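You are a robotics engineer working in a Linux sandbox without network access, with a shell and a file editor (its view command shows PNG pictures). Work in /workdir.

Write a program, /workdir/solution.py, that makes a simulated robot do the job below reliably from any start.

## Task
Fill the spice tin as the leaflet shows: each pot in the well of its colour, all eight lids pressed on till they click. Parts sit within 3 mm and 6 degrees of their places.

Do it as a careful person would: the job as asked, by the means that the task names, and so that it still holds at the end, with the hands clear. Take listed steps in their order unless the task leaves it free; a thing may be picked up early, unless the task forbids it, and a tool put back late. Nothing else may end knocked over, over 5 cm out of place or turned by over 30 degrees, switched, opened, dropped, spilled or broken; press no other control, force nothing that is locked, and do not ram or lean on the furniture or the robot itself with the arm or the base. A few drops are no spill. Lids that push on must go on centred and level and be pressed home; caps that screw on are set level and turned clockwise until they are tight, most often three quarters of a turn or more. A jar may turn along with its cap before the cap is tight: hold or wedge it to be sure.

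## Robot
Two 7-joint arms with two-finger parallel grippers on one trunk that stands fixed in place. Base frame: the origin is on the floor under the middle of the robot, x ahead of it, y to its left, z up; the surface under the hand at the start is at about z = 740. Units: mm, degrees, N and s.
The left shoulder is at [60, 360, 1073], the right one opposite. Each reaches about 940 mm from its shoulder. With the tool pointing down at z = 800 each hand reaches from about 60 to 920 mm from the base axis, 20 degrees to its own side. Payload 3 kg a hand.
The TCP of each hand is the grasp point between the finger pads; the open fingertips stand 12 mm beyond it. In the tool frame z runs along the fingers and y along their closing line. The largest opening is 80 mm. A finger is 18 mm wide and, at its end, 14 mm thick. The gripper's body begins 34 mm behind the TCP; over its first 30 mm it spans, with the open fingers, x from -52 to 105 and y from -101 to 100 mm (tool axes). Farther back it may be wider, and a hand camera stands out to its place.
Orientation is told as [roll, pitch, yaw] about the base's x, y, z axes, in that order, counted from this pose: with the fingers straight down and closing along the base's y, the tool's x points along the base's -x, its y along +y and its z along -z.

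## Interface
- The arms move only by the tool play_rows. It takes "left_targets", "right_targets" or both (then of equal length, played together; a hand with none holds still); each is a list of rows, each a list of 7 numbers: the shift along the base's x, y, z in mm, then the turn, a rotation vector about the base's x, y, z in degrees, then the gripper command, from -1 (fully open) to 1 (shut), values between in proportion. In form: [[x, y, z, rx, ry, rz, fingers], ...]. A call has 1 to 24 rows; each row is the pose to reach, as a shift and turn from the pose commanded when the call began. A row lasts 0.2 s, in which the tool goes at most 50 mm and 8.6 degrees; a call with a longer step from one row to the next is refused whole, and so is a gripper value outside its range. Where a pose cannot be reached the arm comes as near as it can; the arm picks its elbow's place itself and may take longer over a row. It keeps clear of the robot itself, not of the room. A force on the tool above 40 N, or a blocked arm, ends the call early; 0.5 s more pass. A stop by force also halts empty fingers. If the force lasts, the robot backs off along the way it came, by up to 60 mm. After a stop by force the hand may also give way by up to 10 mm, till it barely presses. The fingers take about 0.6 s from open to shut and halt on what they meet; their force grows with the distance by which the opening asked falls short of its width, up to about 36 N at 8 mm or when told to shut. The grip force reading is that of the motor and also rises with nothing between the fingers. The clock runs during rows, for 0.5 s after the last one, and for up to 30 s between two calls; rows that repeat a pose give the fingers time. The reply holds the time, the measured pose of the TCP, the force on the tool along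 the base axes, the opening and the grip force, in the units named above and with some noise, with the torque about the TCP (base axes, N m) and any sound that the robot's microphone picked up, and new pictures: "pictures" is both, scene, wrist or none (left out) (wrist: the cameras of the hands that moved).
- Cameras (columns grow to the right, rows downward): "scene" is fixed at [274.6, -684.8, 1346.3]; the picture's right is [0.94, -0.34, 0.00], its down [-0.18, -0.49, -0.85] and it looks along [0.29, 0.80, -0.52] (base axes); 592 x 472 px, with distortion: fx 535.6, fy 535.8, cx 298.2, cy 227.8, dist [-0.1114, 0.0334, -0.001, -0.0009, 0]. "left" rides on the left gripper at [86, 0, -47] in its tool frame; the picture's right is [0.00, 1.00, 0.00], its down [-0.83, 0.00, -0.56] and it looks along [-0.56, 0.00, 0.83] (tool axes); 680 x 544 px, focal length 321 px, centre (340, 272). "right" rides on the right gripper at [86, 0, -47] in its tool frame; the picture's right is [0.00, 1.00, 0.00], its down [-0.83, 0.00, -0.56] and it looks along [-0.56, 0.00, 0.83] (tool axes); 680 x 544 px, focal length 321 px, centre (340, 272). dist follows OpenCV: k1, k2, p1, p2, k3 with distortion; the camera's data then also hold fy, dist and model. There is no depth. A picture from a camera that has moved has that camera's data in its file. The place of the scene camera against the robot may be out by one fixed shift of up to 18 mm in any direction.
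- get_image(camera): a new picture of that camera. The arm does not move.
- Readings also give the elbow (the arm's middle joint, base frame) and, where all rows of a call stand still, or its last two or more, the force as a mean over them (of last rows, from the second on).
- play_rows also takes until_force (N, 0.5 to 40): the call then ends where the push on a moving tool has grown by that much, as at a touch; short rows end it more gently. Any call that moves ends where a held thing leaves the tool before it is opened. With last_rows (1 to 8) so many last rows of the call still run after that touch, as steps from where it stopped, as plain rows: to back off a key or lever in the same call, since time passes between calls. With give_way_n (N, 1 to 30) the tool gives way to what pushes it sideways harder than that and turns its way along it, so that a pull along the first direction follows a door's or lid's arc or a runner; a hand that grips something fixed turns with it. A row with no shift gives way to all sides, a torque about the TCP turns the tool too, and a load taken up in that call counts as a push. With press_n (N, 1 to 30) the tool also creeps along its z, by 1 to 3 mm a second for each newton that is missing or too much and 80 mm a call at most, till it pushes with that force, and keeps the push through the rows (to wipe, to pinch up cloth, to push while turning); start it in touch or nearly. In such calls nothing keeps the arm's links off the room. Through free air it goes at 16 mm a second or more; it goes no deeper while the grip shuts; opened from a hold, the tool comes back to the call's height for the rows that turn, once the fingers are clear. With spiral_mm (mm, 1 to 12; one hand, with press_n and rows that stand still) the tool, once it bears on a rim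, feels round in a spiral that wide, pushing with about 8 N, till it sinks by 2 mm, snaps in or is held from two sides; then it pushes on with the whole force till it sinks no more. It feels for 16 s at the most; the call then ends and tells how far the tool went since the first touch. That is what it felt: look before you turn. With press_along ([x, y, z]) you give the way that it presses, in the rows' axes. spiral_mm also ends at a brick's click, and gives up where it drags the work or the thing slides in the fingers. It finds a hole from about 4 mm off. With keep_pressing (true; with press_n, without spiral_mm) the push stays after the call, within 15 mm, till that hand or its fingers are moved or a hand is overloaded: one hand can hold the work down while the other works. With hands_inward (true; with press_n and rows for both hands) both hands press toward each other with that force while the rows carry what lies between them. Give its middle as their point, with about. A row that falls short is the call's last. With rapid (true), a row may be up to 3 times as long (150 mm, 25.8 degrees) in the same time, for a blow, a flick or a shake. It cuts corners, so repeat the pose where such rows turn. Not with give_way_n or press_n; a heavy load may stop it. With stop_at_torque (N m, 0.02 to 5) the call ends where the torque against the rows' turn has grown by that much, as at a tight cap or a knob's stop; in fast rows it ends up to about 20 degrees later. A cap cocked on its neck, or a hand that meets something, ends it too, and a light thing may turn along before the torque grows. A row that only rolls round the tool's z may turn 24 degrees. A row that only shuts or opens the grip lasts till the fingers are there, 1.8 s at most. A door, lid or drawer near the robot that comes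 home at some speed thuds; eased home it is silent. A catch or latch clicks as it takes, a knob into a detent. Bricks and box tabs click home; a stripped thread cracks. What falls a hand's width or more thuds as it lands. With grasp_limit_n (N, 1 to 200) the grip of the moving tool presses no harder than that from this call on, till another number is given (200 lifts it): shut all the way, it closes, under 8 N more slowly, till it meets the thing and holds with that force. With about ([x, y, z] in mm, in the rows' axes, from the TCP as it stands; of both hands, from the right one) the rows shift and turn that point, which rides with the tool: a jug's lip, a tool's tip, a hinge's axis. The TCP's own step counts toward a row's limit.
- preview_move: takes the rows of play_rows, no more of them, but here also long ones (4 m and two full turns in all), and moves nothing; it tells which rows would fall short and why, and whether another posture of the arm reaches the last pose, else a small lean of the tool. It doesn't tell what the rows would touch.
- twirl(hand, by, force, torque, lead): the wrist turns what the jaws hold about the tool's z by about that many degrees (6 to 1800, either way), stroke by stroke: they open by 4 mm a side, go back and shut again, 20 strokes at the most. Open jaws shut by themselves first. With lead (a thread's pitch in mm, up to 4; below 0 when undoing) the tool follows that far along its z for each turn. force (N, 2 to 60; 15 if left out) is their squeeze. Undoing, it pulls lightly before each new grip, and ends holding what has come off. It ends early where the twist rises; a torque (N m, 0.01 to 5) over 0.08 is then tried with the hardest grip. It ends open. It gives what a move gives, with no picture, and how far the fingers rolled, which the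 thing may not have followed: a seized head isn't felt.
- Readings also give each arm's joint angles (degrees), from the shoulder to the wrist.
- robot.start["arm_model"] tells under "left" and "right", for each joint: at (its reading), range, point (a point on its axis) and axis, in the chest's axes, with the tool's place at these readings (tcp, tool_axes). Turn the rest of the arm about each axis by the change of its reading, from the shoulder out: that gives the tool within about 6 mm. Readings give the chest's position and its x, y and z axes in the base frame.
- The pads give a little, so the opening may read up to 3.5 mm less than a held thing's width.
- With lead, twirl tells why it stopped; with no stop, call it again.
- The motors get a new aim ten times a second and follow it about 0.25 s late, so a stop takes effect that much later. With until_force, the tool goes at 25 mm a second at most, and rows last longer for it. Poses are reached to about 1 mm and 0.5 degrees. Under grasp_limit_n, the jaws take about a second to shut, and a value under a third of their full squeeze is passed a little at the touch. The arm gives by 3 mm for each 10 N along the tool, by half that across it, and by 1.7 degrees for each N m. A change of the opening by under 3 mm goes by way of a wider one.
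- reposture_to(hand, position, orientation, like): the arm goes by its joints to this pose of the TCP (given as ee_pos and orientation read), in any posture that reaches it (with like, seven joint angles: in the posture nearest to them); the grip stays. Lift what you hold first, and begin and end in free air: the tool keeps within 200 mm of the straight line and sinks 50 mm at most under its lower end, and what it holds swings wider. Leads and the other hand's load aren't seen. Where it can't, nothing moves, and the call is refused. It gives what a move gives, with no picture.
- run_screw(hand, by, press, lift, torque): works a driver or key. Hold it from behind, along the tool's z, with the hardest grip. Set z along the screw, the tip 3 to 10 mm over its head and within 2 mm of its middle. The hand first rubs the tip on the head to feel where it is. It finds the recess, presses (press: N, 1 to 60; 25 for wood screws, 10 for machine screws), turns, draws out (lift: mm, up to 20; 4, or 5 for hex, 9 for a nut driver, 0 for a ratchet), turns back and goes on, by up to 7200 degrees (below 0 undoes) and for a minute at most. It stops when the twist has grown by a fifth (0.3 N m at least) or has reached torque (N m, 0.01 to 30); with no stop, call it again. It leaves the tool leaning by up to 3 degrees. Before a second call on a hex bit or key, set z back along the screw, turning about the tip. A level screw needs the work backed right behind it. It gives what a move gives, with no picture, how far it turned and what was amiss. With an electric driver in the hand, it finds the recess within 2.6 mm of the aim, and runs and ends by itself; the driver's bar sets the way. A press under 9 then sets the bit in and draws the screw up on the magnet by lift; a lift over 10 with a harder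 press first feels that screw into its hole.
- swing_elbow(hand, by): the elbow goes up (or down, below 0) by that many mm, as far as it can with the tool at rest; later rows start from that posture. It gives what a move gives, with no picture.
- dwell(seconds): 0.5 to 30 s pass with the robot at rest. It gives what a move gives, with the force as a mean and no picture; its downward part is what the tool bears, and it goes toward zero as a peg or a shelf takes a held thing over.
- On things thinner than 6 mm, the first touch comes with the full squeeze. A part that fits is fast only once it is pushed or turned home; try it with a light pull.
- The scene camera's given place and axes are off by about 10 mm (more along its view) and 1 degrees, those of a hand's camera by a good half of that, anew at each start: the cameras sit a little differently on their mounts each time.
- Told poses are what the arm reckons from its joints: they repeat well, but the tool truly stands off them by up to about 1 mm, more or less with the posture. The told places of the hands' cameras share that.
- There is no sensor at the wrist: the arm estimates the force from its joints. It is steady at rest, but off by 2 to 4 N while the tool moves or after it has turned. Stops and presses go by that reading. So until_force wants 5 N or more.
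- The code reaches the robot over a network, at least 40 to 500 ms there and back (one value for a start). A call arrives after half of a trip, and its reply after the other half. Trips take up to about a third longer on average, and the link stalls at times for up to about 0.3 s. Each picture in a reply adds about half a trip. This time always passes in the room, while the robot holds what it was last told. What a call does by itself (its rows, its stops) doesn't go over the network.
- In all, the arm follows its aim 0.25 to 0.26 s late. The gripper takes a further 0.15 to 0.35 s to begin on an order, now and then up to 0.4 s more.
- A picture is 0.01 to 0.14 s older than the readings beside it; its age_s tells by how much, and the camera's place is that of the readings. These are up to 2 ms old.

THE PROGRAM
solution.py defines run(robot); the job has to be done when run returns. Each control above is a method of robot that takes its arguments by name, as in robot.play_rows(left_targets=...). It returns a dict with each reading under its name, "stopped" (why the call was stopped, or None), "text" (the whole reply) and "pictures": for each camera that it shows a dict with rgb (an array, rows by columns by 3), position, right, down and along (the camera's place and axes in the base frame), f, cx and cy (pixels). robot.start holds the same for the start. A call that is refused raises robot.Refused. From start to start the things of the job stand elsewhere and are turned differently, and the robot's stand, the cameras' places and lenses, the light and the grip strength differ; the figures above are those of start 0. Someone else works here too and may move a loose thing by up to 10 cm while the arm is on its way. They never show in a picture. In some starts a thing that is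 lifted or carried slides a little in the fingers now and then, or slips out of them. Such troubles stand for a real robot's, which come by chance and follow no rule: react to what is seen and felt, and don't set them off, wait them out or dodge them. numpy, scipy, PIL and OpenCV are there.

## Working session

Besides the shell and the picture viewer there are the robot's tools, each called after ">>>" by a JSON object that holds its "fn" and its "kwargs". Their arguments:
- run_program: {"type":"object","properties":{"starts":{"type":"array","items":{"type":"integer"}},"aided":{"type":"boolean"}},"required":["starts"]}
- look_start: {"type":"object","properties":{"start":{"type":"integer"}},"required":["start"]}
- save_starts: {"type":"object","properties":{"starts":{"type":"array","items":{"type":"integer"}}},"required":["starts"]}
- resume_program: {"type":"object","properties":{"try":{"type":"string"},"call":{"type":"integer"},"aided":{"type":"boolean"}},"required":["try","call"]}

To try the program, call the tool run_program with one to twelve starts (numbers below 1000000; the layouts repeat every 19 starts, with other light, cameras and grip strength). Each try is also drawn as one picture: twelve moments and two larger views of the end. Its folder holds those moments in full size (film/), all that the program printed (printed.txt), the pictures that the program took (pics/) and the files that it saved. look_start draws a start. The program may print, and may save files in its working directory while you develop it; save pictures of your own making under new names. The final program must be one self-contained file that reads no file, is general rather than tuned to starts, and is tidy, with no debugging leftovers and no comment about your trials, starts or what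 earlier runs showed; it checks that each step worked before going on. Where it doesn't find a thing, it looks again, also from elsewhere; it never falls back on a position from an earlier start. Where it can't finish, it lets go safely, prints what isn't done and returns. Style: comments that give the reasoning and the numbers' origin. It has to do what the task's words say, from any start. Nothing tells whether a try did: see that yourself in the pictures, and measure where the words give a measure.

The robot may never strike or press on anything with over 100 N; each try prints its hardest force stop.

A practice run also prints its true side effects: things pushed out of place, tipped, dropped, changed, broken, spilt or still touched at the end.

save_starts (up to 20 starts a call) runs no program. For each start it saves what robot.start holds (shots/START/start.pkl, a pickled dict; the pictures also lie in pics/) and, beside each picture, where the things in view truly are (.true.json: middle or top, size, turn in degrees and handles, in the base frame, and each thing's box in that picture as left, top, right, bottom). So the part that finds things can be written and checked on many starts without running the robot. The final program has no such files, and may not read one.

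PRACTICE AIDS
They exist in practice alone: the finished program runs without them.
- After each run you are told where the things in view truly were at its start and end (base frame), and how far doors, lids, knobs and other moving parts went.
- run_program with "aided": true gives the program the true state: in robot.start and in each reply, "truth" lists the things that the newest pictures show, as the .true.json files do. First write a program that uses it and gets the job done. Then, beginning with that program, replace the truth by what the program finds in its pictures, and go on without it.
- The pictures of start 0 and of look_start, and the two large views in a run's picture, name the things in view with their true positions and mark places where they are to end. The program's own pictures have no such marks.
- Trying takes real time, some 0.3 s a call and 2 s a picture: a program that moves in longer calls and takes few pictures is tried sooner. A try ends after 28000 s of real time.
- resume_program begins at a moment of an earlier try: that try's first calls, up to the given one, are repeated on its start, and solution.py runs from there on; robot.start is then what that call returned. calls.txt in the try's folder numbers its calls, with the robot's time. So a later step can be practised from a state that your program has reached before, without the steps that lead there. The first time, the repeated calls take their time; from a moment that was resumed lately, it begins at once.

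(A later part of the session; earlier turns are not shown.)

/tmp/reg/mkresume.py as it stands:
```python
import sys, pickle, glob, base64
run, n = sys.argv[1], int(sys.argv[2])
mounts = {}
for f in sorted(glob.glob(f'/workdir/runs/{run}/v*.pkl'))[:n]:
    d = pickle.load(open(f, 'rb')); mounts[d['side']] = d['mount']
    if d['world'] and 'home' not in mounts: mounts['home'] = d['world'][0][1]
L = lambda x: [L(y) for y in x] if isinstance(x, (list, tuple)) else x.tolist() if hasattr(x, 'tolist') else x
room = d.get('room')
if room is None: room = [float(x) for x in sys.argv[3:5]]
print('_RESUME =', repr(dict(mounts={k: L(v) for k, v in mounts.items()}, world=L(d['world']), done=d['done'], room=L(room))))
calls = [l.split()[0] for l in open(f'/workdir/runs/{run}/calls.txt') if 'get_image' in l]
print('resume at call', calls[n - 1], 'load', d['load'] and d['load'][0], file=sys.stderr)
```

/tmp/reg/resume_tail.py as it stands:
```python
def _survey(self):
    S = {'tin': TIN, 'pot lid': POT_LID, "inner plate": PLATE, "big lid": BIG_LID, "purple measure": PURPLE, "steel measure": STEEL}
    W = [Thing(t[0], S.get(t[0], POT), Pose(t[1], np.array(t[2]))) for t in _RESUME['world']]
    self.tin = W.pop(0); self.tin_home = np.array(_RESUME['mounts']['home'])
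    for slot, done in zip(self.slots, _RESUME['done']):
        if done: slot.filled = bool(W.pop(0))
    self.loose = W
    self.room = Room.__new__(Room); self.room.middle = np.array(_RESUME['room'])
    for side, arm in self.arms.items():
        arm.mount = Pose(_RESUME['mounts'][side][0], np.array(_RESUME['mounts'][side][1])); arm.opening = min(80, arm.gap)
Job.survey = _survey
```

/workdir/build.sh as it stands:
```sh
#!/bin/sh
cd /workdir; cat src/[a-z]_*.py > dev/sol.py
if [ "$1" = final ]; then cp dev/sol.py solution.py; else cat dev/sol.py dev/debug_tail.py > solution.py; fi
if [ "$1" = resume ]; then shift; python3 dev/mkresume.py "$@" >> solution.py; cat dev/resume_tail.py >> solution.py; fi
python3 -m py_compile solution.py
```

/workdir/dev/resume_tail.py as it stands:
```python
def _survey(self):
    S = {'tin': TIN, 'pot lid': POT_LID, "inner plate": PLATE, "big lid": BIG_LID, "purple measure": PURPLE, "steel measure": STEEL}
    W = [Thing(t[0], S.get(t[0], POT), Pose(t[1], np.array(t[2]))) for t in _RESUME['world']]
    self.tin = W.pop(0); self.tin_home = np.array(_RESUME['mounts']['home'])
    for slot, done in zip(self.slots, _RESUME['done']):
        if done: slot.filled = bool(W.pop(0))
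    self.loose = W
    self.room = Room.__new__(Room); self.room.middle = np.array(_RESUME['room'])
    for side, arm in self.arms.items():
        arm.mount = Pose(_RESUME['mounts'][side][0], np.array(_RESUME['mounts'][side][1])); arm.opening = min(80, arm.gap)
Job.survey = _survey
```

```bash
cd /workdir; ./build.sh final; cmp solution.py dev/final_v6.py && echo same; awk 'length>120' solution.py | wc -l; python3 -m pyflakes solution.py 2>/dev/null | head; wc -l solution.py; tail -12 solution.py
```

```text
same
0
1960 solution.py


def run(robot):
    job = Job(robot)
    try:
        job.work()
    except Setback as setback:
        print(f"Stopped: {setback}.")
    finally:
        job.wind_up()
    undone = [slot.label for slot in job.slots if not slot.filled]
    print("Not done: " + ", ".join(undone) if undone else "The tin is filled and shut.")
```

>>> {"fn": "run_program", "kwargs": {"starts": [244,245,255,249,259,274,246,248,250,251,256,261]}}

```text
start 244: the program ran to its end; ended at 959 s after 484 calls; force stops 0; side effects: none; picture: runs/046_start244/film.png
truly, at the start (base frame, mm): round spice tin middle [735.0, 80.0, 790.0], turned -90.0 degrees; salt pot middle [658.0, 542.0, 759.0], turned -179.0 degrees; chilli pot middle [626.0, -185.0, 771.0], turned -87.0 degrees; turmeric pot middle [584.0, 403.0, 771.0], turned -136.0 degrees; mustard pot middle [559.0, 164.0, 771.0], turned 14.0 degrees; curry leaf pot middle [655.0, -401.0, 759.0], turned 163.0 degrees; dal pot middle [483.0, 305.0, 759.0], turned 45.0 degrees; cumin pot middle [470.0, -167.0, 759.0], turned -100.0 degrees; small steel measure middle [476.0, 230.0, 745.0], turned -180.0 degrees; purple measure middle [779.0, -72.0, 759.0], turned 0.0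 degrees; notched inner plate middle [767.0, 392.0, 762.0], turned -90.0 degrees; pot lid middle [590.0, 246.0, 764.0], turned 64.0 degrees; pot lid middle [477.0, 455.0, 752.0], turned -58.0 degrees; pot lid middle [567.0, 80.0, 764.0], turned -90.0 degrees; pot lid middle [487.0, 40.0, 752.0], turned -1.0 degrees; pot lid middle [475.0, 122.0, 752.0], turned 72.0 degrees
truly, at the end (base frame, mm): round spice tin middle [735.0, 80.0, 790.0], turned -90.0 degrees; small steel measure middle [694.0, 80.0, 822.0], turned -90.0 degrees; purple measure middle [777.0, 83.0, 824.0], turned -90.0 degrees; notched inner plate middle [735.0, 81.0, 824.0], turned -90.0 degrees; big round lid middle [735.0, 80.0, 842.0], turned -73.0 degrees
The tin is filled and shut.

start 245: the program ran to its end; ended at 1462 s after 672 calls; force stops 0; side effects: none; picture: runs/046_start245/film.png
truly, at the start (base frame, mm): round spice tin middle [651.0, 226.0, 790.0], turned 95.0 degrees; salt pot middle [536.0, 656.0, 771.0], turned 15.0 degrees; chilli pot middle [564.0, -22.0, 771.0], turned -14.0 degrees; turmeric pot middle [456.0, 314.0, 759.0], turned -176.0 degrees; mustard pot middle [425.0, 567.0, 759.0], turned 57.0 degrees; curry leaf pot middle [489.0, -109.0, 771.0], turned 53.0 degrees; dal pot middle [423.0, 483.0, 759.0], turned 114.0 degrees; cumin pot middle [593.0, 65.0, 771.0], turned -90.0 degrees; small steel measure middle [709.0, 415.0, 757.0], turned -171.0 degrees; purple measure middle [729.0, 78.0, 759.0], turned 0.0 degrees; notched inner plate middle [759.0, 559.0, 762.0], turned -6.0 degrees; pot lid middle [602.0, 449.0, 764.0], turned 138.0 degrees; pot lid middle [418.0, 123.0, 752.0], turned 76.0 degrees; pot lid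 middle [422.0, 233.0, 752.0], turned 60.0 degrees; pot lid middle [418.0, 11.0, 752.0], turned 7.0 degrees; pot lid middle [517.0, 74.0, 764.0], turned -90.0 degrees
truly, at the end (base frame, mm): round spice tin middle [651.0, 226.0, 790.0], turned 95.0 degrees; big round lid middle [651.0, 226.0, 842.0], turned -71.0 degrees
dal pot: it slipped out of the fingers
chilli pot: it slipped out of the fingers
curry leaf pot's lid: it is not where it was
purple measure: it slipped out of the fingers
purple measure: it slipped out of the fingers
The tin is filled and shut.

start 255: the program ran to its end; ended at 854 s after 472 calls; force stops 0; side effects: none; picture: runs/046_start255/film.png
truly, at the start (base frame, mm): round spice tin middle [722.0, -27.0, 790.0], turned -1.0 degrees; salt pot middle [482.0, 219.0, 759.0], turned 80.0 degrees; chilli pot middle [468.0, -223.0, 759.0], turned -129.0 degrees; turmeric pot middle [604.0, 167.0, 771.0], turned 2.0 degrees; mustard pot middle [572.0, 465.0, 759.0], turned -92.0 degrees; curry leaf pot middle [599.0, -190.0, 771.0], turned -61.0 degrees; dal pot middle [709.0, 147.0, 771.0], turned -98.0 degrees; cumin pot middle [587.0, -505.0, 759.0], turned -12.0 degrees; small steel measure middle [799.0, 194.0, 757.0], turned -48.0 degrees; purple measure middle [758.0, -179.0, 759.0], turned -168.0 degrees; notched inner plate middle [744.0, 408.0, 762.0], turned 150.0 degrees; pot lid middle [478.0, 311.0, 752.0], turned 168.0 degrees; pot lid middle [475.0, -30.0, 752.0], turned -2.0 degrees; pot lid middle [559.0, 48.0, 764.0], turned -172.0 degrees; pot lid middle [562.0, -35.0, 764.0], turned 121.0 degrees; pot lid middle [481.0, -129.0, 752.0], turned 146.0 degrees
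truly, at the end (base frame, mm): round spice tin middle [722.0, -27.0, 790.0], turned -1.0 degrees; small steel measure middle [723.0, -69.0, 822.0], turned -2.0 degrees; purple measure middle [722.0, 15.0, 824.0], turned -1.0 degrees; notched inner plate middle [723.0, -27.0, 824.0], turned -1.0 degrees; big round lid middle [722.0, -27.0, 842.0], turned -67.0 degrees
The tin is filled and shut.

start 249: the program ran to its end; ended at 1314 s after 564 calls; force stops 0; side effects: none; picture: runs/046_start249/film.png
truly, at the start (base frame, mm): round spice tin middle [685.0, 30.0, 790.0], turned -90.0 degrees; salt pot middle [510.0, 498.0, 759.0], turned 17.0 degrees; chilli pot middle [424.0, -49.0, 759.0], turned 155.0 degrees; turmeric pot middle [541.0, 322.0, 771.0], turned -43.0 degrees; mustard pot middle [439.0, 141.0, 759.0], turned -12.0 degrees; curry leaf pot middle [607.0, -200.0, 771.0], turned -91.0 degrees; dal pot middle [600.0, 499.0, 759.0], turned 162.0 degrees; cumin pot middle [433.0, -384.0, 759.0], turned 76.0 degrees; small steel measure middle [732.0, 182.0, 757.0], turned 0.0 degrees; purple measure middle [729.0, -122.0, 759.0], turned 0.0 degrees; notched inner plate middle [717.0, 342.0, 762.0], turned -90.0 degrees; pot lid middle [440.0, 60.0, 752.0], turned -115.0 degrees; pot lid middle [433.0, 303.0, 752.0], turned -29.0 degrees; pot lid middle [528.0, 59.0, 764.0], turned -136.0 degrees; pot lid middle [433.0, -180.0, 752.0], turned 139.0 degrees; pot lid middle [517.0, -126.0, 764.0], turned -90.0 degrees
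truly, at the end (base frame, mm): round spice tin middle [685.0, 30.0, 790.0], turned -90.0 degrees; small steel measure middle [644.0, 29.0, 822.0], turned -90.0 degrees; notched inner plate middle [686.0, 30.0, 824.0], turned -90.0 degrees; big round lid middle [685.0, 30.0, 842.0], turned -157.0 degrees
mustard pot: it is not where it was
chilli pot: it slipped out of the fingers
The tin is filled and shut.

start 259: the program ran to its end; ended at 1361 s after 630 calls; force stops 0; side effects: none; picture: runs/046_start259/film.png
truly, at the start (base frame, mm): round spice tin middle [688.0, 14.0, 790.0], turned 5.0 degrees; salt pot middle [571.0, 503.0, 759.0], turned -125.0 degrees; chilli pot middle [432.0, -163.0, 759.0], turned -27.0 degrees; turmeric pot middle [418.0, 29.0, 759.0], turned 88.0 degrees; mustard pot middle [443.0, 347.0, 759.0], turned -28.0 degrees; curry leaf pot middle [569.0, -202.0, 771.0], turned -10.0 degrees; dal pot middle [563.0, 398.0, 771.0], turned 19.0 degrees; cumin pot middle [508.0, -285.0, 771.0], turned 65.0 degrees; small steel measure middle [740.0, 240.0, 757.0], turned 18.0 degrees; purple measure middle [431.0, -268.0, 747.0], turned 95.0 degrees; notched inner plate middle [743.0, 408.0, 762.0], turned 160.0 degrees; pot lid middle [434.0, 462.0, 752.0], turned -22.0 degrees; pot lid middle [638.0, 194.0, 764.0], turned 5.0 degrees; pot lid middle [556.0, 268.0, 764.0], turned 160.0 degrees; pot lid middle [517.0, -85.0, 764.0], turned 166.0 degrees; pot lid middle [424.0, -64.0, 752.0], turned 149.0 degrees
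truly, at the end (base frame, mm): round spice tin middle [689.0, 14.0, 790.0], turned 5.0 degrees; small steel measure middle [692.0, -28.0, 822.0], turned 4.0 degrees; purple measure middle [683.0, 55.0, 824.0], turned 5.0 degrees; notched inner plate middle [688.0, 14.0, 824.0], turned 4.0 degrees; big round lid middle [689.0, 14.0, 842.0], turned -66.0 degrees
chilli pot: it slipped out of the fingers
cumin pot: it slipped out of the fingers
cumin pot: it is not where it was
mustard pot: it slipped out of the fingers
The tin is filled and shut.

start 274: the program ran to its end; ended at 818 s after 464 calls; force stops 0; side effects: none; picture: runs/046_start274/film.png
truly, at the start (base frame, mm): round spice tin middle [722.0, -27.0, 790.0], turned -1.0 degrees; salt pot middle [482.0, 219.0, 759.0], turned 80.0 degrees; chilli pot middle [468.0, -223.0, 759.0], turned -129.0 degrees; turmeric pot middle [604.0, 167.0, 771.0], turned 2.0 degrees; mustard pot middle [572.0, 465.0, 759.0], turned -92.0 degrees; curry leaf pot middle [599.0, -190.0, 771.0], turned -61.0 degrees; dal pot middle [709.0, 147.0, 771.0], turned -98.0 degrees; cumin pot middle [587.0, -505.0, 759.0], turned -12.0 degrees; small steel measure middle [799.0, 195.0, 757.0], turned -48.0 degrees; purple measure middle [758.0, -179.0, 759.0], turned -168.0 degrees; notched inner plate middle [744.0, 408.0, 762.0], turned 150.0 degrees; pot lid middle [478.0, 311.0, 752.0], turned 168.0 degrees; pot lid middle [475.0, -30.0, 752.0], turned -2.0 degrees; pot lid middle [559.0, 48.0, 764.0], turned -172.0 degrees; pot lid middle [562.0, -35.0, 764.0], turned 121.0 degrees; pot lid middle [481.0, -129.0, 752.0], turned 146.0 degrees
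truly, at the end (base frame, mm): round spice tin middle [722.0, -27.0, 790.0], turned -1.0 degrees; small steel measure middle [722.0, -70.0, 822.0], turned -1.0 degrees; purple measure middle [721.0, 14.0, 824.0], turned -2.0 degrees; notched inner plate middle [722.0, -27.0, 824.0], turned -1.0 degrees; big round lid middle [722.0, -27.0, 842.0], turned -66.0 degrees
The tin is filled and shut.

start 246: the program ran to its end; ended at 1053 s after 563 calls; force stops 0; side effects: none; picture: runs/046_start246/film.png
truly, at the start (base frame, mm): round spice tin middle [790.0, 78.0, 790.0], turned -90.0 degrees; salt pot middle [643.0, 467.0, 771.0], turned -126.0 degrees; chilli pot middle [590.0, -133.0, 771.0], turned -4.0 degrees; turmeric pot middle [543.0, 331.0, 759.0], turned 103.0 degrees; mustard pot middle [618.0, 216.0, 771.0], turned -174.0 degrees; curry leaf pot middle [527.0, -341.0, 759.0], turned -34.0 degrees; dal pot middle [524.0, 446.0, 759.0], turned 137.0 degrees; cumin pot middle [525.0, -232.0, 759.0], turned 167.0 degrees; small steel measure middle [838.0, 229.0, 757.0], turned 0.0 degrees; purple measure middle [823.0, -82.0, 759.0], turned -166.0 degrees; notched inner plate middle [858.0, 447.0, 762.0], turned 14.0 degrees; pot lid middle [630.0, 138.0, 764.0], turned 74.0 degrees; pot lid middle [552.0, -20.0, 752.0], turned -75.0 degrees; pot lid middle [665.0, -72.0, 764.0], turned 99.0 degrees; pot lid middle [634.0, 43.0, 764.0], turned 163.0 degrees; pot lid middle [530.0, 121.0, 752.0], turned 95.0 degrees
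truly, at the end (base frame, mm): round spice tin middle [789.0, 78.0, 790.0], turned -90.0 degrees; small steel measure middle [748.0, 78.0, 822.0], turned -91.0 degrees; purple measure middle [832.0, 79.0, 824.0], turned -91.0 degrees; notched inner plate middle [790.0, 78.0, 824.0], turned -91.0 degrees; big round lid middle [789.0, 78.0, 842.0], turned -66.0 degrees
turmeric pot: it slipped out of the fingers
The tin is filled and shut.

start 248: the program ran to its end; ended at 1240 s after 625 calls; force stops 0; side effects: none; picture: runs/046_start248/film.png
truly, at the start (base frame, mm): round spice tin middle [685.0, 130.0, 790.0], turned -90.0 degrees; salt pot middle [484.0, 597.0, 759.0], turned -44.0 degrees; chilli pot middle [517.0, -104.0, 771.0], turned -90.0 degrees; turmeric pot middle [537.0, 265.0, 771.0], turned 21.0 degrees; mustard pot middle [431.0, 259.0, 759.0], turned 90.0 degrees; curry leaf pot middle [435.0, -107.0, 759.0], turned -73.0 degrees; dal pot middle [470.0, 461.0, 767.0], turned -147.0 degrees; cumin pot middle [593.0, -35.0, 771.0], turned -90.0 degrees; small steel measure middle [638.0, 299.0, 757.0], turned 179.0 degrees; purple measure middle [729.0, -22.0, 759.0], turned 0.0 degrees; notched inner plate middle [666.0, 437.0, 762.0], turned 95.0 degrees; pot lid middle [460.0, 350.0, 758.0], turned -172.0 degrees; pot lid middle [418.0, 87.0, 752.0], turned -33.0 degrees; pot lid middle [517.0, 130.0, 764.0], turned -90.0 degrees; pot lid middle [508.0, 0.0, 764.0], turned 99.0 degrees; pot lid middle [418.0, -20.0, 752.0], turned 15.0 degrees
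truly, at the end (base frame, mm): round spice tin middle [685.0, 132.0, 790.0], turned -90.0 degrees; small steel measure middle [643.0, 130.0, 822.0], turned -90.0 degrees; purple measure middle [727.0, 132.0, 824.0], turned -90.0 degrees; notched inner plate middle [685.0, 131.0, 824.0], turned -90.0 degrees; big round lid middle [685.0, 132.0, 842.0], turned -72.0 degrees
purple measure: it slipped out of the fingers
steel measure: it slipped out of the fingers
The tin is filled and shut.

start 250: the program ran to its end; ended at 1001 s after 486 calls; force stops 0; side effects: none; picture: runs/046_start250/film.png
truly, at the start (base frame, mm): round spice tin middle [685.0, 80.0, 790.0], turned -90.0 degrees; salt pot middle [589.0, 427.0, 771.0], turned 51.0 degrees; chilli pot middle [453.0, -156.0, 759.0], turned -26.0 degrees; turmeric pot middle [512.0, 173.0, 771.0], turned 68.0 degrees; mustard pot middle [435.0, 171.0, 759.0], turned 70.0 degrees; curry leaf pot middle [543.0, -120.0, 771.0], turned 37.0 degrees; dal pot middle [595.0, 324.0, 771.0], turned -33.0 degrees; cumin pot middle [505.0, -44.0, 771.0], turned -3.0 degrees; small steel measure middle [782.0, 285.0, 757.0], turned -60.0 degrees; purple measure middle [729.0, -72.0, 759.0], turned 0.0 degrees; notched inner plate middle [765.0, 469.0, 762.0], turned 76.0 degrees; pot lid middle [517.0, 314.0, 764.0], turned -90.0 degrees; pot lid middle [505.0, 72.0, 764.0], turned 36.0 degrees; pot lid middle [431.0, 385.0, 752.0], turned 14.0 degrees; pot lid middle [430.0, 251.0, 752.0], turned -69.0 degrees; pot lid middle [423.0, -241.0, 752.0], turned -114.0 degrees
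truly, at the end (base frame, mm): round spice tin middle [685.0, 80.0, 790.0], turned -90.0 degrees; small steel measure middle [643.0, 80.0, 822.0], turned -90.0 degrees; purple measure middle [727.0, 80.0, 824.0], turned -90.0 degrees; notched inner plate middle [686.0, 80.0, 824.0], turned -90.0 degrees; big round lid middle [685.0, 80.0, 842.0], turned -68.0 degrees
The tin is filled and shut.

start 251: the program ran to its end; ended at 957 s after 488 calls; force stops 0; side effects: none; picture: runs/046_start251/film.png
truly, at the start (base frame, mm): round spice tin middle [679.0, 142.0, 790.0], turned -90.0 degrees; salt pot middle [562.0, 523.0, 771.0], turned -109.0 degrees; chilli pot middle [426.0, -35.0, 759.0], turned 1.0 degrees; turmeric pot middle [453.0, 50.0, 759.0], turned 143.0 degrees; mustard pot middle [450.0, 501.0, 759.0], turned 103.0 degrees; curry leaf pot middle [560.0, -44.0, 771.0], turned -144.0 degrees; dal pot middle [526.0, 342.0, 771.0], turned 157.0 degrees; cumin pot middle [555.0, -343.0, 759.0], turned 156.0 degrees; small steel measure middle [699.0, 283.0, 757.0], turned -3.0 degrees; purple measure middle [678.0, 2.0, 759.0], turned 178.0 degrees; notched inner plate middle [734.0, 500.0, 762.0], turned -12.0 degrees; pot lid middle [428.0, 366.0, 752.0], turned -55.0 degrees; pot lid middle [434.0, 139.0, 752.0], turned -121.0 degrees; pot lid middle [419.0, 263.0, 752.0], turned 154.0 degrees; pot lid middle [427.0, -184.0, 752.0], turned 53.0 degrees; pot lid middle [522.0, 192.0, 764.0], turned 108.0 degrees
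truly, at the end (base frame, mm): round spice tin middle [679.0, 142.0, 790.0], turned -90.0 degrees; small steel measure middle [637.0, 140.0, 822.0], turned -90.0 degrees; purple measure middle [722.0, 144.0, 824.0], turned -90.0 degrees; notched inner plate middle [679.0, 141.0, 824.0], turned -90.0 degrees; big round lid middle [679.0, 142.0, 842.0], turned -62.0 degrees
The tin is filled and shut.

start 256: the program ran to its end; ended at 1391 s after 610 calls; force stops 0; side effects: none; picture: runs/046_start256/film.png
truly, at the start (base frame, mm): round spice tin middle [735.0, 130.0, 790.0], turned -90.0 degrees; salt pot middle [643.0, 599.0, 759.0], turned -45.0 degrees; chilli pot middle [489.0, -149.0, 759.0], turned 110.0 degrees; turmeric pot middle [677.0, 414.0, 771.0], turned -117.0 degrees; mustard pot middle [490.0, 218.0, 759.0], turned 166.0 degrees; curry leaf pot middle [608.0, -127.0, 771.0], turned 134.0 degrees; dal pot middle [546.0, 536.0, 771.0], turned 83.0 degrees; cumin pot middle [483.0, -19.0, 759.0], turned -4.0 degrees; small steel measure middle [782.0, 282.0, 757.0], turned 0.0 degrees; purple measure middle [779.0, -22.0, 759.0], turned 0.0 degrees; notched inner plate middle [848.0, 478.0, 762.0], turned 74.0 degrees; pot lid middle [674.0, 296.0, 764.0], turned -26.0 degrees; pot lid middle [659.0, 494.0, 764.0], turned -164.0 degrees; pot lid middle [569.0, 215.0, 764.0], turned -19.0 degrees; pot lid middle [472.0, 357.0, 752.0], turned 136.0 degrees; pot lid middle [523.0, 68.0, 761.0], turned -126.0 degrees
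truly, at the end (base frame, mm): round spice tin middle [735.0, 130.0, 790.0], turned -90.0 degrees; small steel measure middle [693.0, 128.0, 822.0], turned -89.0 degrees; purple measure middle [777.0, 131.0, 824.0], turned -90.0 degrees; notched inner plate middle [735.0, 129.0, 824.0], turned -90.0 degrees; big round lid middle [735.0, 130.0, 842.0], turned -72.0 degrees
chilli pot: it slipped out of the fingers
dal pot: it slipped out of the fingers
The tin is filled and shut.

start 261: the program ran to its end; ended at 1103 s after 494 calls; force stops 0; side effects: none; picture: runs/046_start261/film.png
truly, at the start (base frame, mm): round spice tin middle [685.0, 180.0, 790.0], turned -90.0 degrees; salt pot middle [539.0, 651.0, 759.0], turned 38.0 degrees; chilli pot middle [537.0, 32.0, 771.0], turned -149.0 degrees; turmeric pot middle [438.0, 493.0, 759.0], turned -137.0 degrees; mustard pot middle [612.0, 331.0, 771.0], turned -71.0 degrees; curry leaf pot middle [544.0, -295.0, 759.0], turned 25.0 degrees; dal pot middle [426.0, 378.0, 759.0], turned -96.0 degrees; cumin pot middle [422.0, 111.0, 759.0], turned -3.0 degrees; small steel measure middle [741.0, 352.0, 757.0], turned -3.0 degrees; purple measure middle [694.0, 31.0, 759.0], turned 14.0 degrees; notched inner plate middle [714.0, 533.0, 762.0], turned -3.0 degrees; pot lid middle [424.0, 582.0, 752.0], turned -45.0 degrees; pot lid middle [459.0, 268.0, 758.0], turned -72.0 degrees; pot lid middle [508.0, 151.0, 764.0], turned 114.0 degrees; pot lid middle [505.0, 359.0, 764.0], turned -41.0 degrees; pot lid middle [419.0, 15.0, 752.0], turned -70.0 degrees
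truly, at the end (base frame, mm): round spice tin middle [686.0, 181.0, 790.0], turned -90.0 degrees; small steel measure middle [645.0, 181.0, 822.0], turned -90.0 degrees; purple measure middle [729.0, 183.0, 824.0], turned -89.0 degrees; notched inner plate middle [686.0, 181.0, 824.0], turned -90.0 degrees; big round lid middle [686.0, 181.0, 842.0], turned 112.0 degrees
The tin is filled and shut.
```

```bash
cd /workdir; (cd dev; python3 audit.py 046 | cut -c1-220); cat dev/inside.py; python3 dev/inside.py 046 244:735,80 245:651,226 255:722,-27 249:685,30 259:688,14 274:722,-27; cp /tmp/a.png /tmp/a1.png; python3 dev/inside.py 046 246:790,78 248:685,130 250:685,80 251:679,142 256:735,130 261:685,180; cp /tmp/a.png /tmp/a2.png
```

```text
046 244 7 {'curry leaf': '?'}
046 245 7 ok
046 246 7 {'curry leaf': '?'}
046 248 7 ok
046 249 7 {'mustard': '?'}
046 250 7 ok
046 251 7 ok
046 255 7 ok
046 256 7 {'chilli': '?'}
046 259 7 {'cumin': '?'}
046 261 7 {'curry leaf': '?'}
046 274 7 ok
"""inside.py RUN start:x,y ... : the tin from above before the first pot, before the plate, before the big lid."""
import os,sys,glob,json; sys.path.insert(0,'/workdir/dev')
from dv import *
def flat(f,c,z,n=212):
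    d=json.load(open(f)); im=np.array(Image.open(f[:-4]+'png').convert('RGB'))
    g=np.linspace(112,-112,n); P=np.dstack([c[0]+g[:,None]+0*g,c[1]+g+0*g[:,None],np.full((n,n),z)])-d['position']
    q=P@np.array([d['right'],d['down'],d['along']]).T; uv=np.float32(q[...,:2]/q[...,2:]*d['f']+(d['cx'],d['cy']))
    return cv2.remap(im,uv,None,cv2.INTER_LINEAR)
T=[]
for a in sys.argv[2:]:
    s,c=a.split(':'); c=np.array(eval(c),float)
    F=sorted((f for f in glob.glob(f'/workdir/runs/{sys.argv[1]}_start{s}/pics/*.json') if 'scene' not in f and 'true' not in f),key=lambda f:int(f.split('/')[-1].split('_')[0]))
    D=[json.load(open(f)) for f in F]
    def aim(d,z): p,a=np.array(d['position']),np.array(d['along']); return p+a*(z-p[2])/a[2]
    V=[i for i,d in enumerate(D) if abs(d['position'][2]-989)<4 and abs(d['along'][2]+.827)<.01 and apart(aim(d,863),c)<95]
    def sat(i):
        im=cv2.GaussianBlur(flat(F[i],c,805),(0,0),1)[45:-45,45:-45].astype(float).sum(2); return (abs(np.log((im+9)/np.median(im+9)))<.07).mean()
    pairs=[i for i in V if i-1 in V]
    pots=list(itertools.takewhile(lambda i:sat(i)<float(os.environ.get("SAT",.42)),pairs))
    first=min(range(2,24),key=lambda i:apart(D[i]['position'],c)+np.mean(flat(F[i],c,756).sum(2)==0)*1e3+.5*apart(aim(D[i],756),c))
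    ims=[flat(F[first],c,756),flat(F[pots[-1] if pots else pairs[0]],c,792),flat(F[pairs[-1]],c,822)]
    ims=[(255*(x/255.)**.75).astype(np.uint8) for x in ims]
    cv2.putText(ims[0],s,(2,14),0,.5,(255,255,0)); T+=ims
tile(T,6)
```

View /tmp/a1.png

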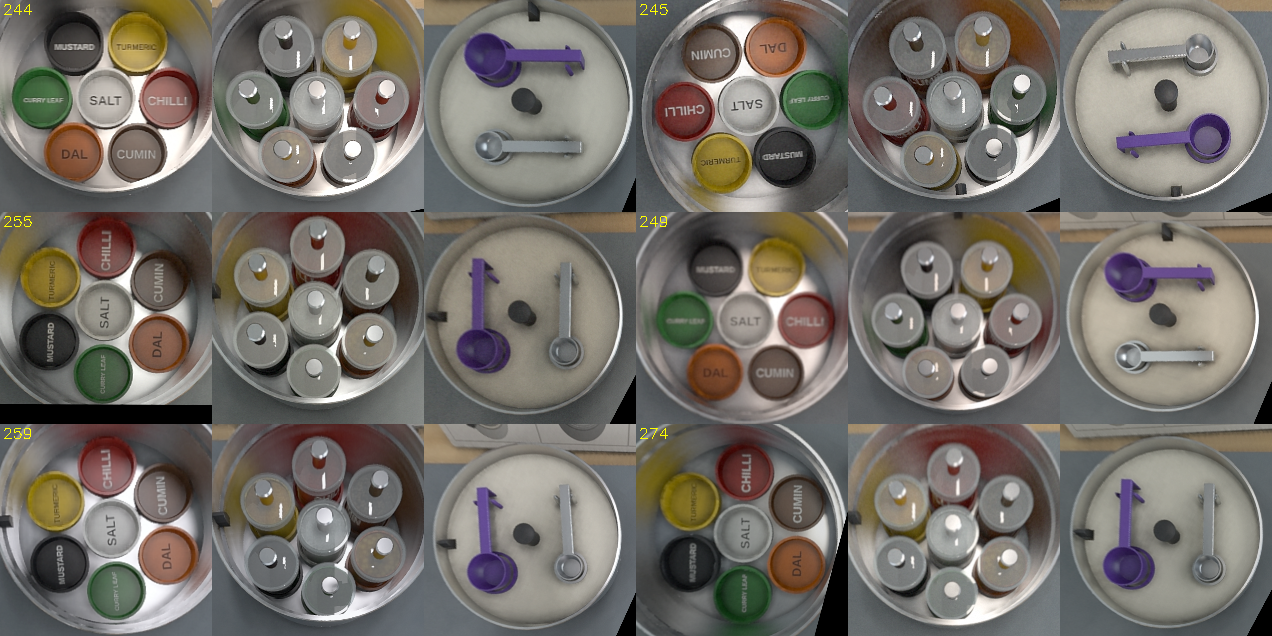

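View /tmp/a2.png

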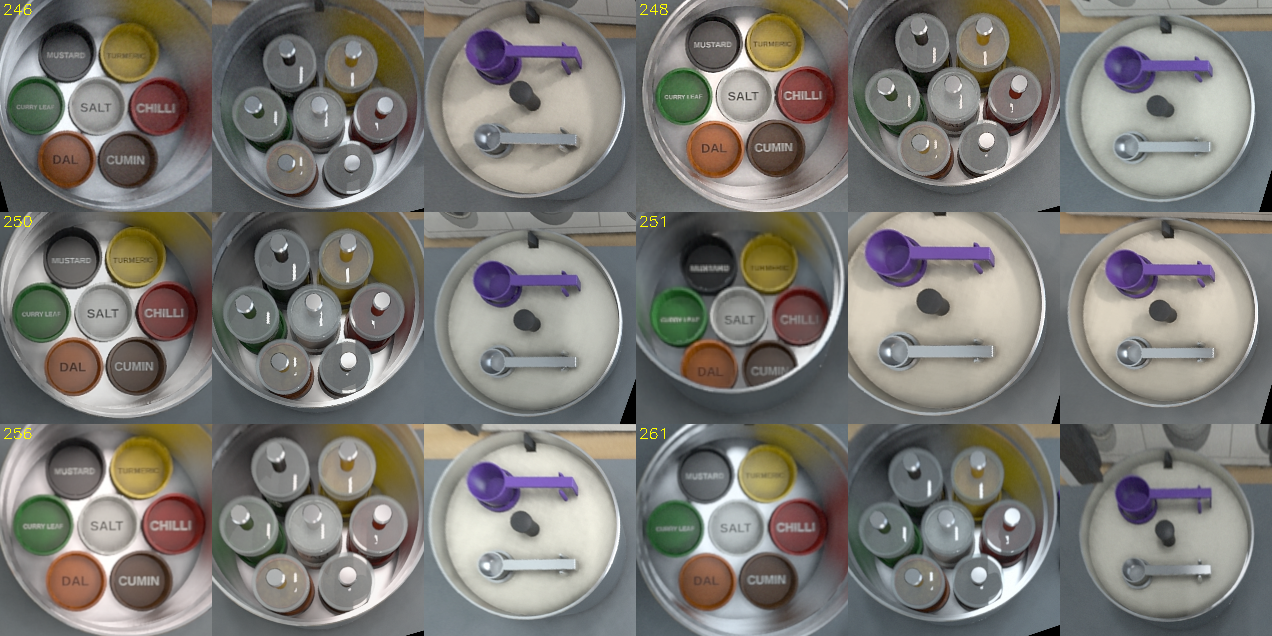

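```bash
cd /workdir; SAT=.33 python3 dev/inside.py 046 251:679,142; cmp solution.py runs/046_start245/solution.py && echo "same file as run"; grep -n -i -E "truth|open\(|pickle|debug|TODO|start [0-9]|trial|earlier run|imwrite|\.save\(" solution.py | head; grep -n "^import\|^from" solution.py; grep -c "print(" solution.py; grep -h slipped runs/046_*/printed.txt | wc -l; grep -l slipped runs/046_*/printed.txt | wc -l; grep -H "not where" runs/046_*/printed.txt; sed -n 1,30p solution.py
```

```text
same file as run
725:    trials = ((flat, FAINT if due.shape.round else LIKELY),
727:    guesses = [guess for guess, least in trials if support(guess, blinkered, others) > least]
1340:            trial = arm.look()
1342:                trial.camera = poses[i] @ arm.mount
1343:                options.append((side, poses[i], sees(trial)))
7:import contextlib
8:import copy
9:import itertools
11:import cv2
12:import numpy as np
13:from scipy.optimize import linear_sum_assignment
14:from scipy.spatial.transform import Rotation
4
13
6
runs/046_start245/printed.txt:curry leaf pot's lid: it is not where it was
runs/046_start249/printed.txt:mustard pot: it is not where it was
runs/046_start259/printed.txt:cumin pot: it is not where it was
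"""Fill the spice tin: seven pots, their lids, the inner plate, two measures, the big lid.

Every part is described by a few upright tubes. That one description gives the outline that
is fitted to the hand cameras' pictures, tells what hides what, and is the obstacle that the
grasp planner keeps the hand off. Units: mm, degrees, N.
"""
import contextlib
import copy
import itertools

import cv2
import numpy as np
from scipy.optimize import linear_sum_assignment
from scipy.spatial.transform import Rotation

# ------------------------------------------------------------------------------ geometry

X, Y, Z = np.eye(3)


def unit(v):
    return v / np.maximum(np.linalg.norm(v, axis=-1, keepdims=True), 1e-9)


def dot(a, b):
    return (a * b).sum(-1)


def turn(vector):
    """The rotation matrix of a rotation vector in degrees."""
```

View /tmp/a.png

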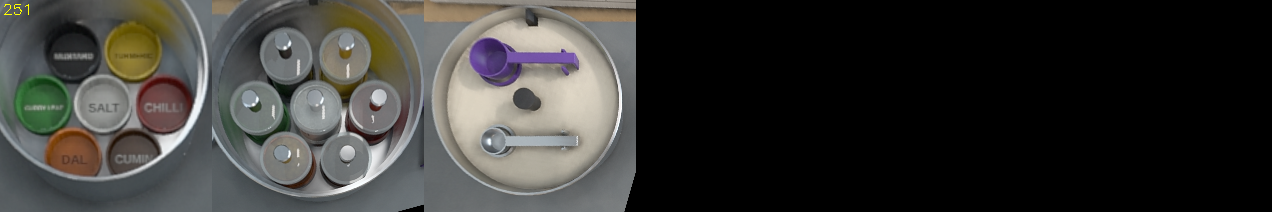

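View /workdir/runs/046_start245/film.png

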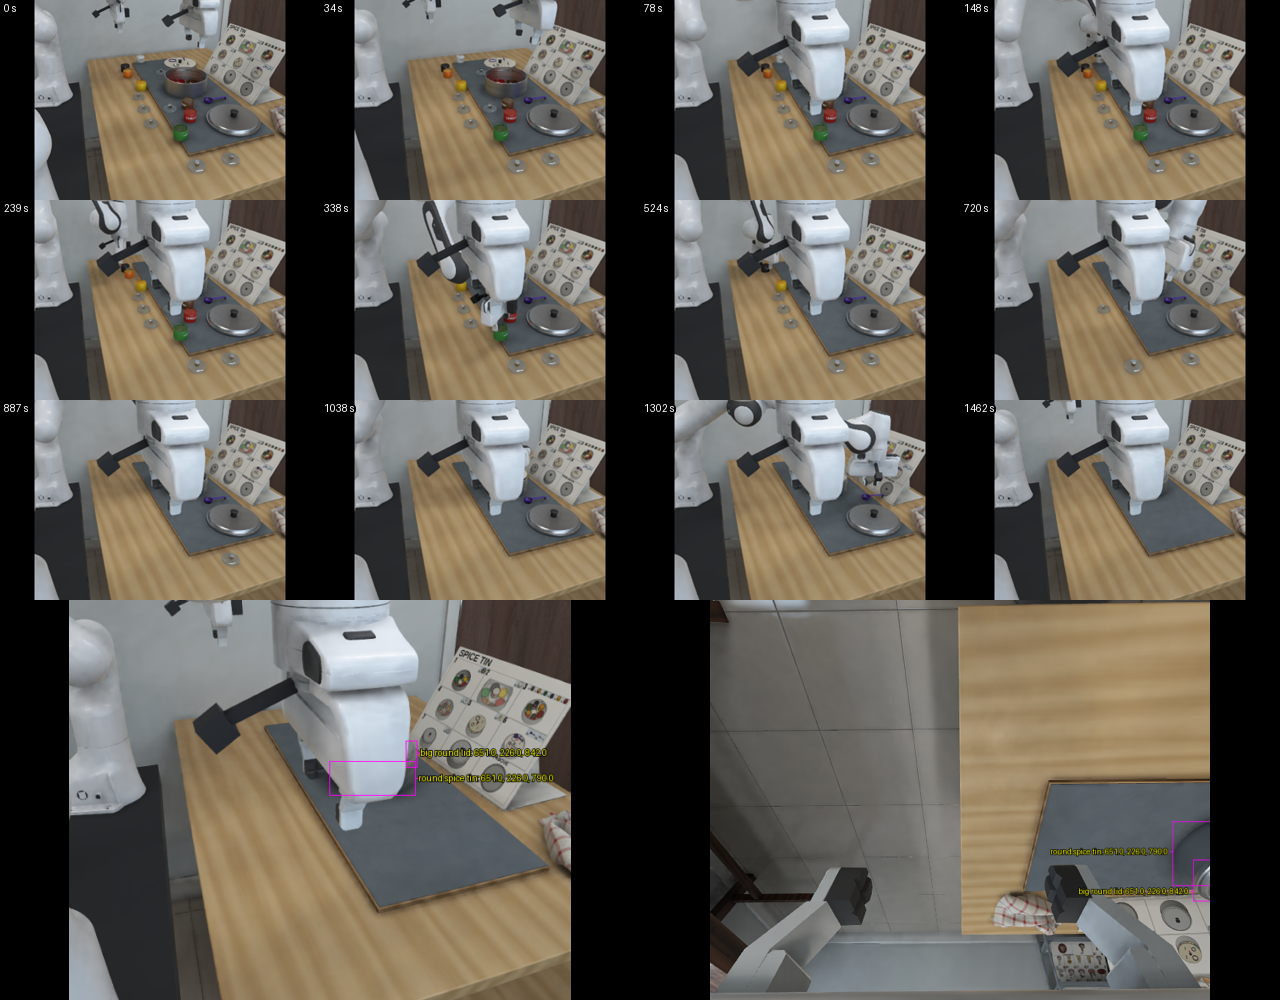

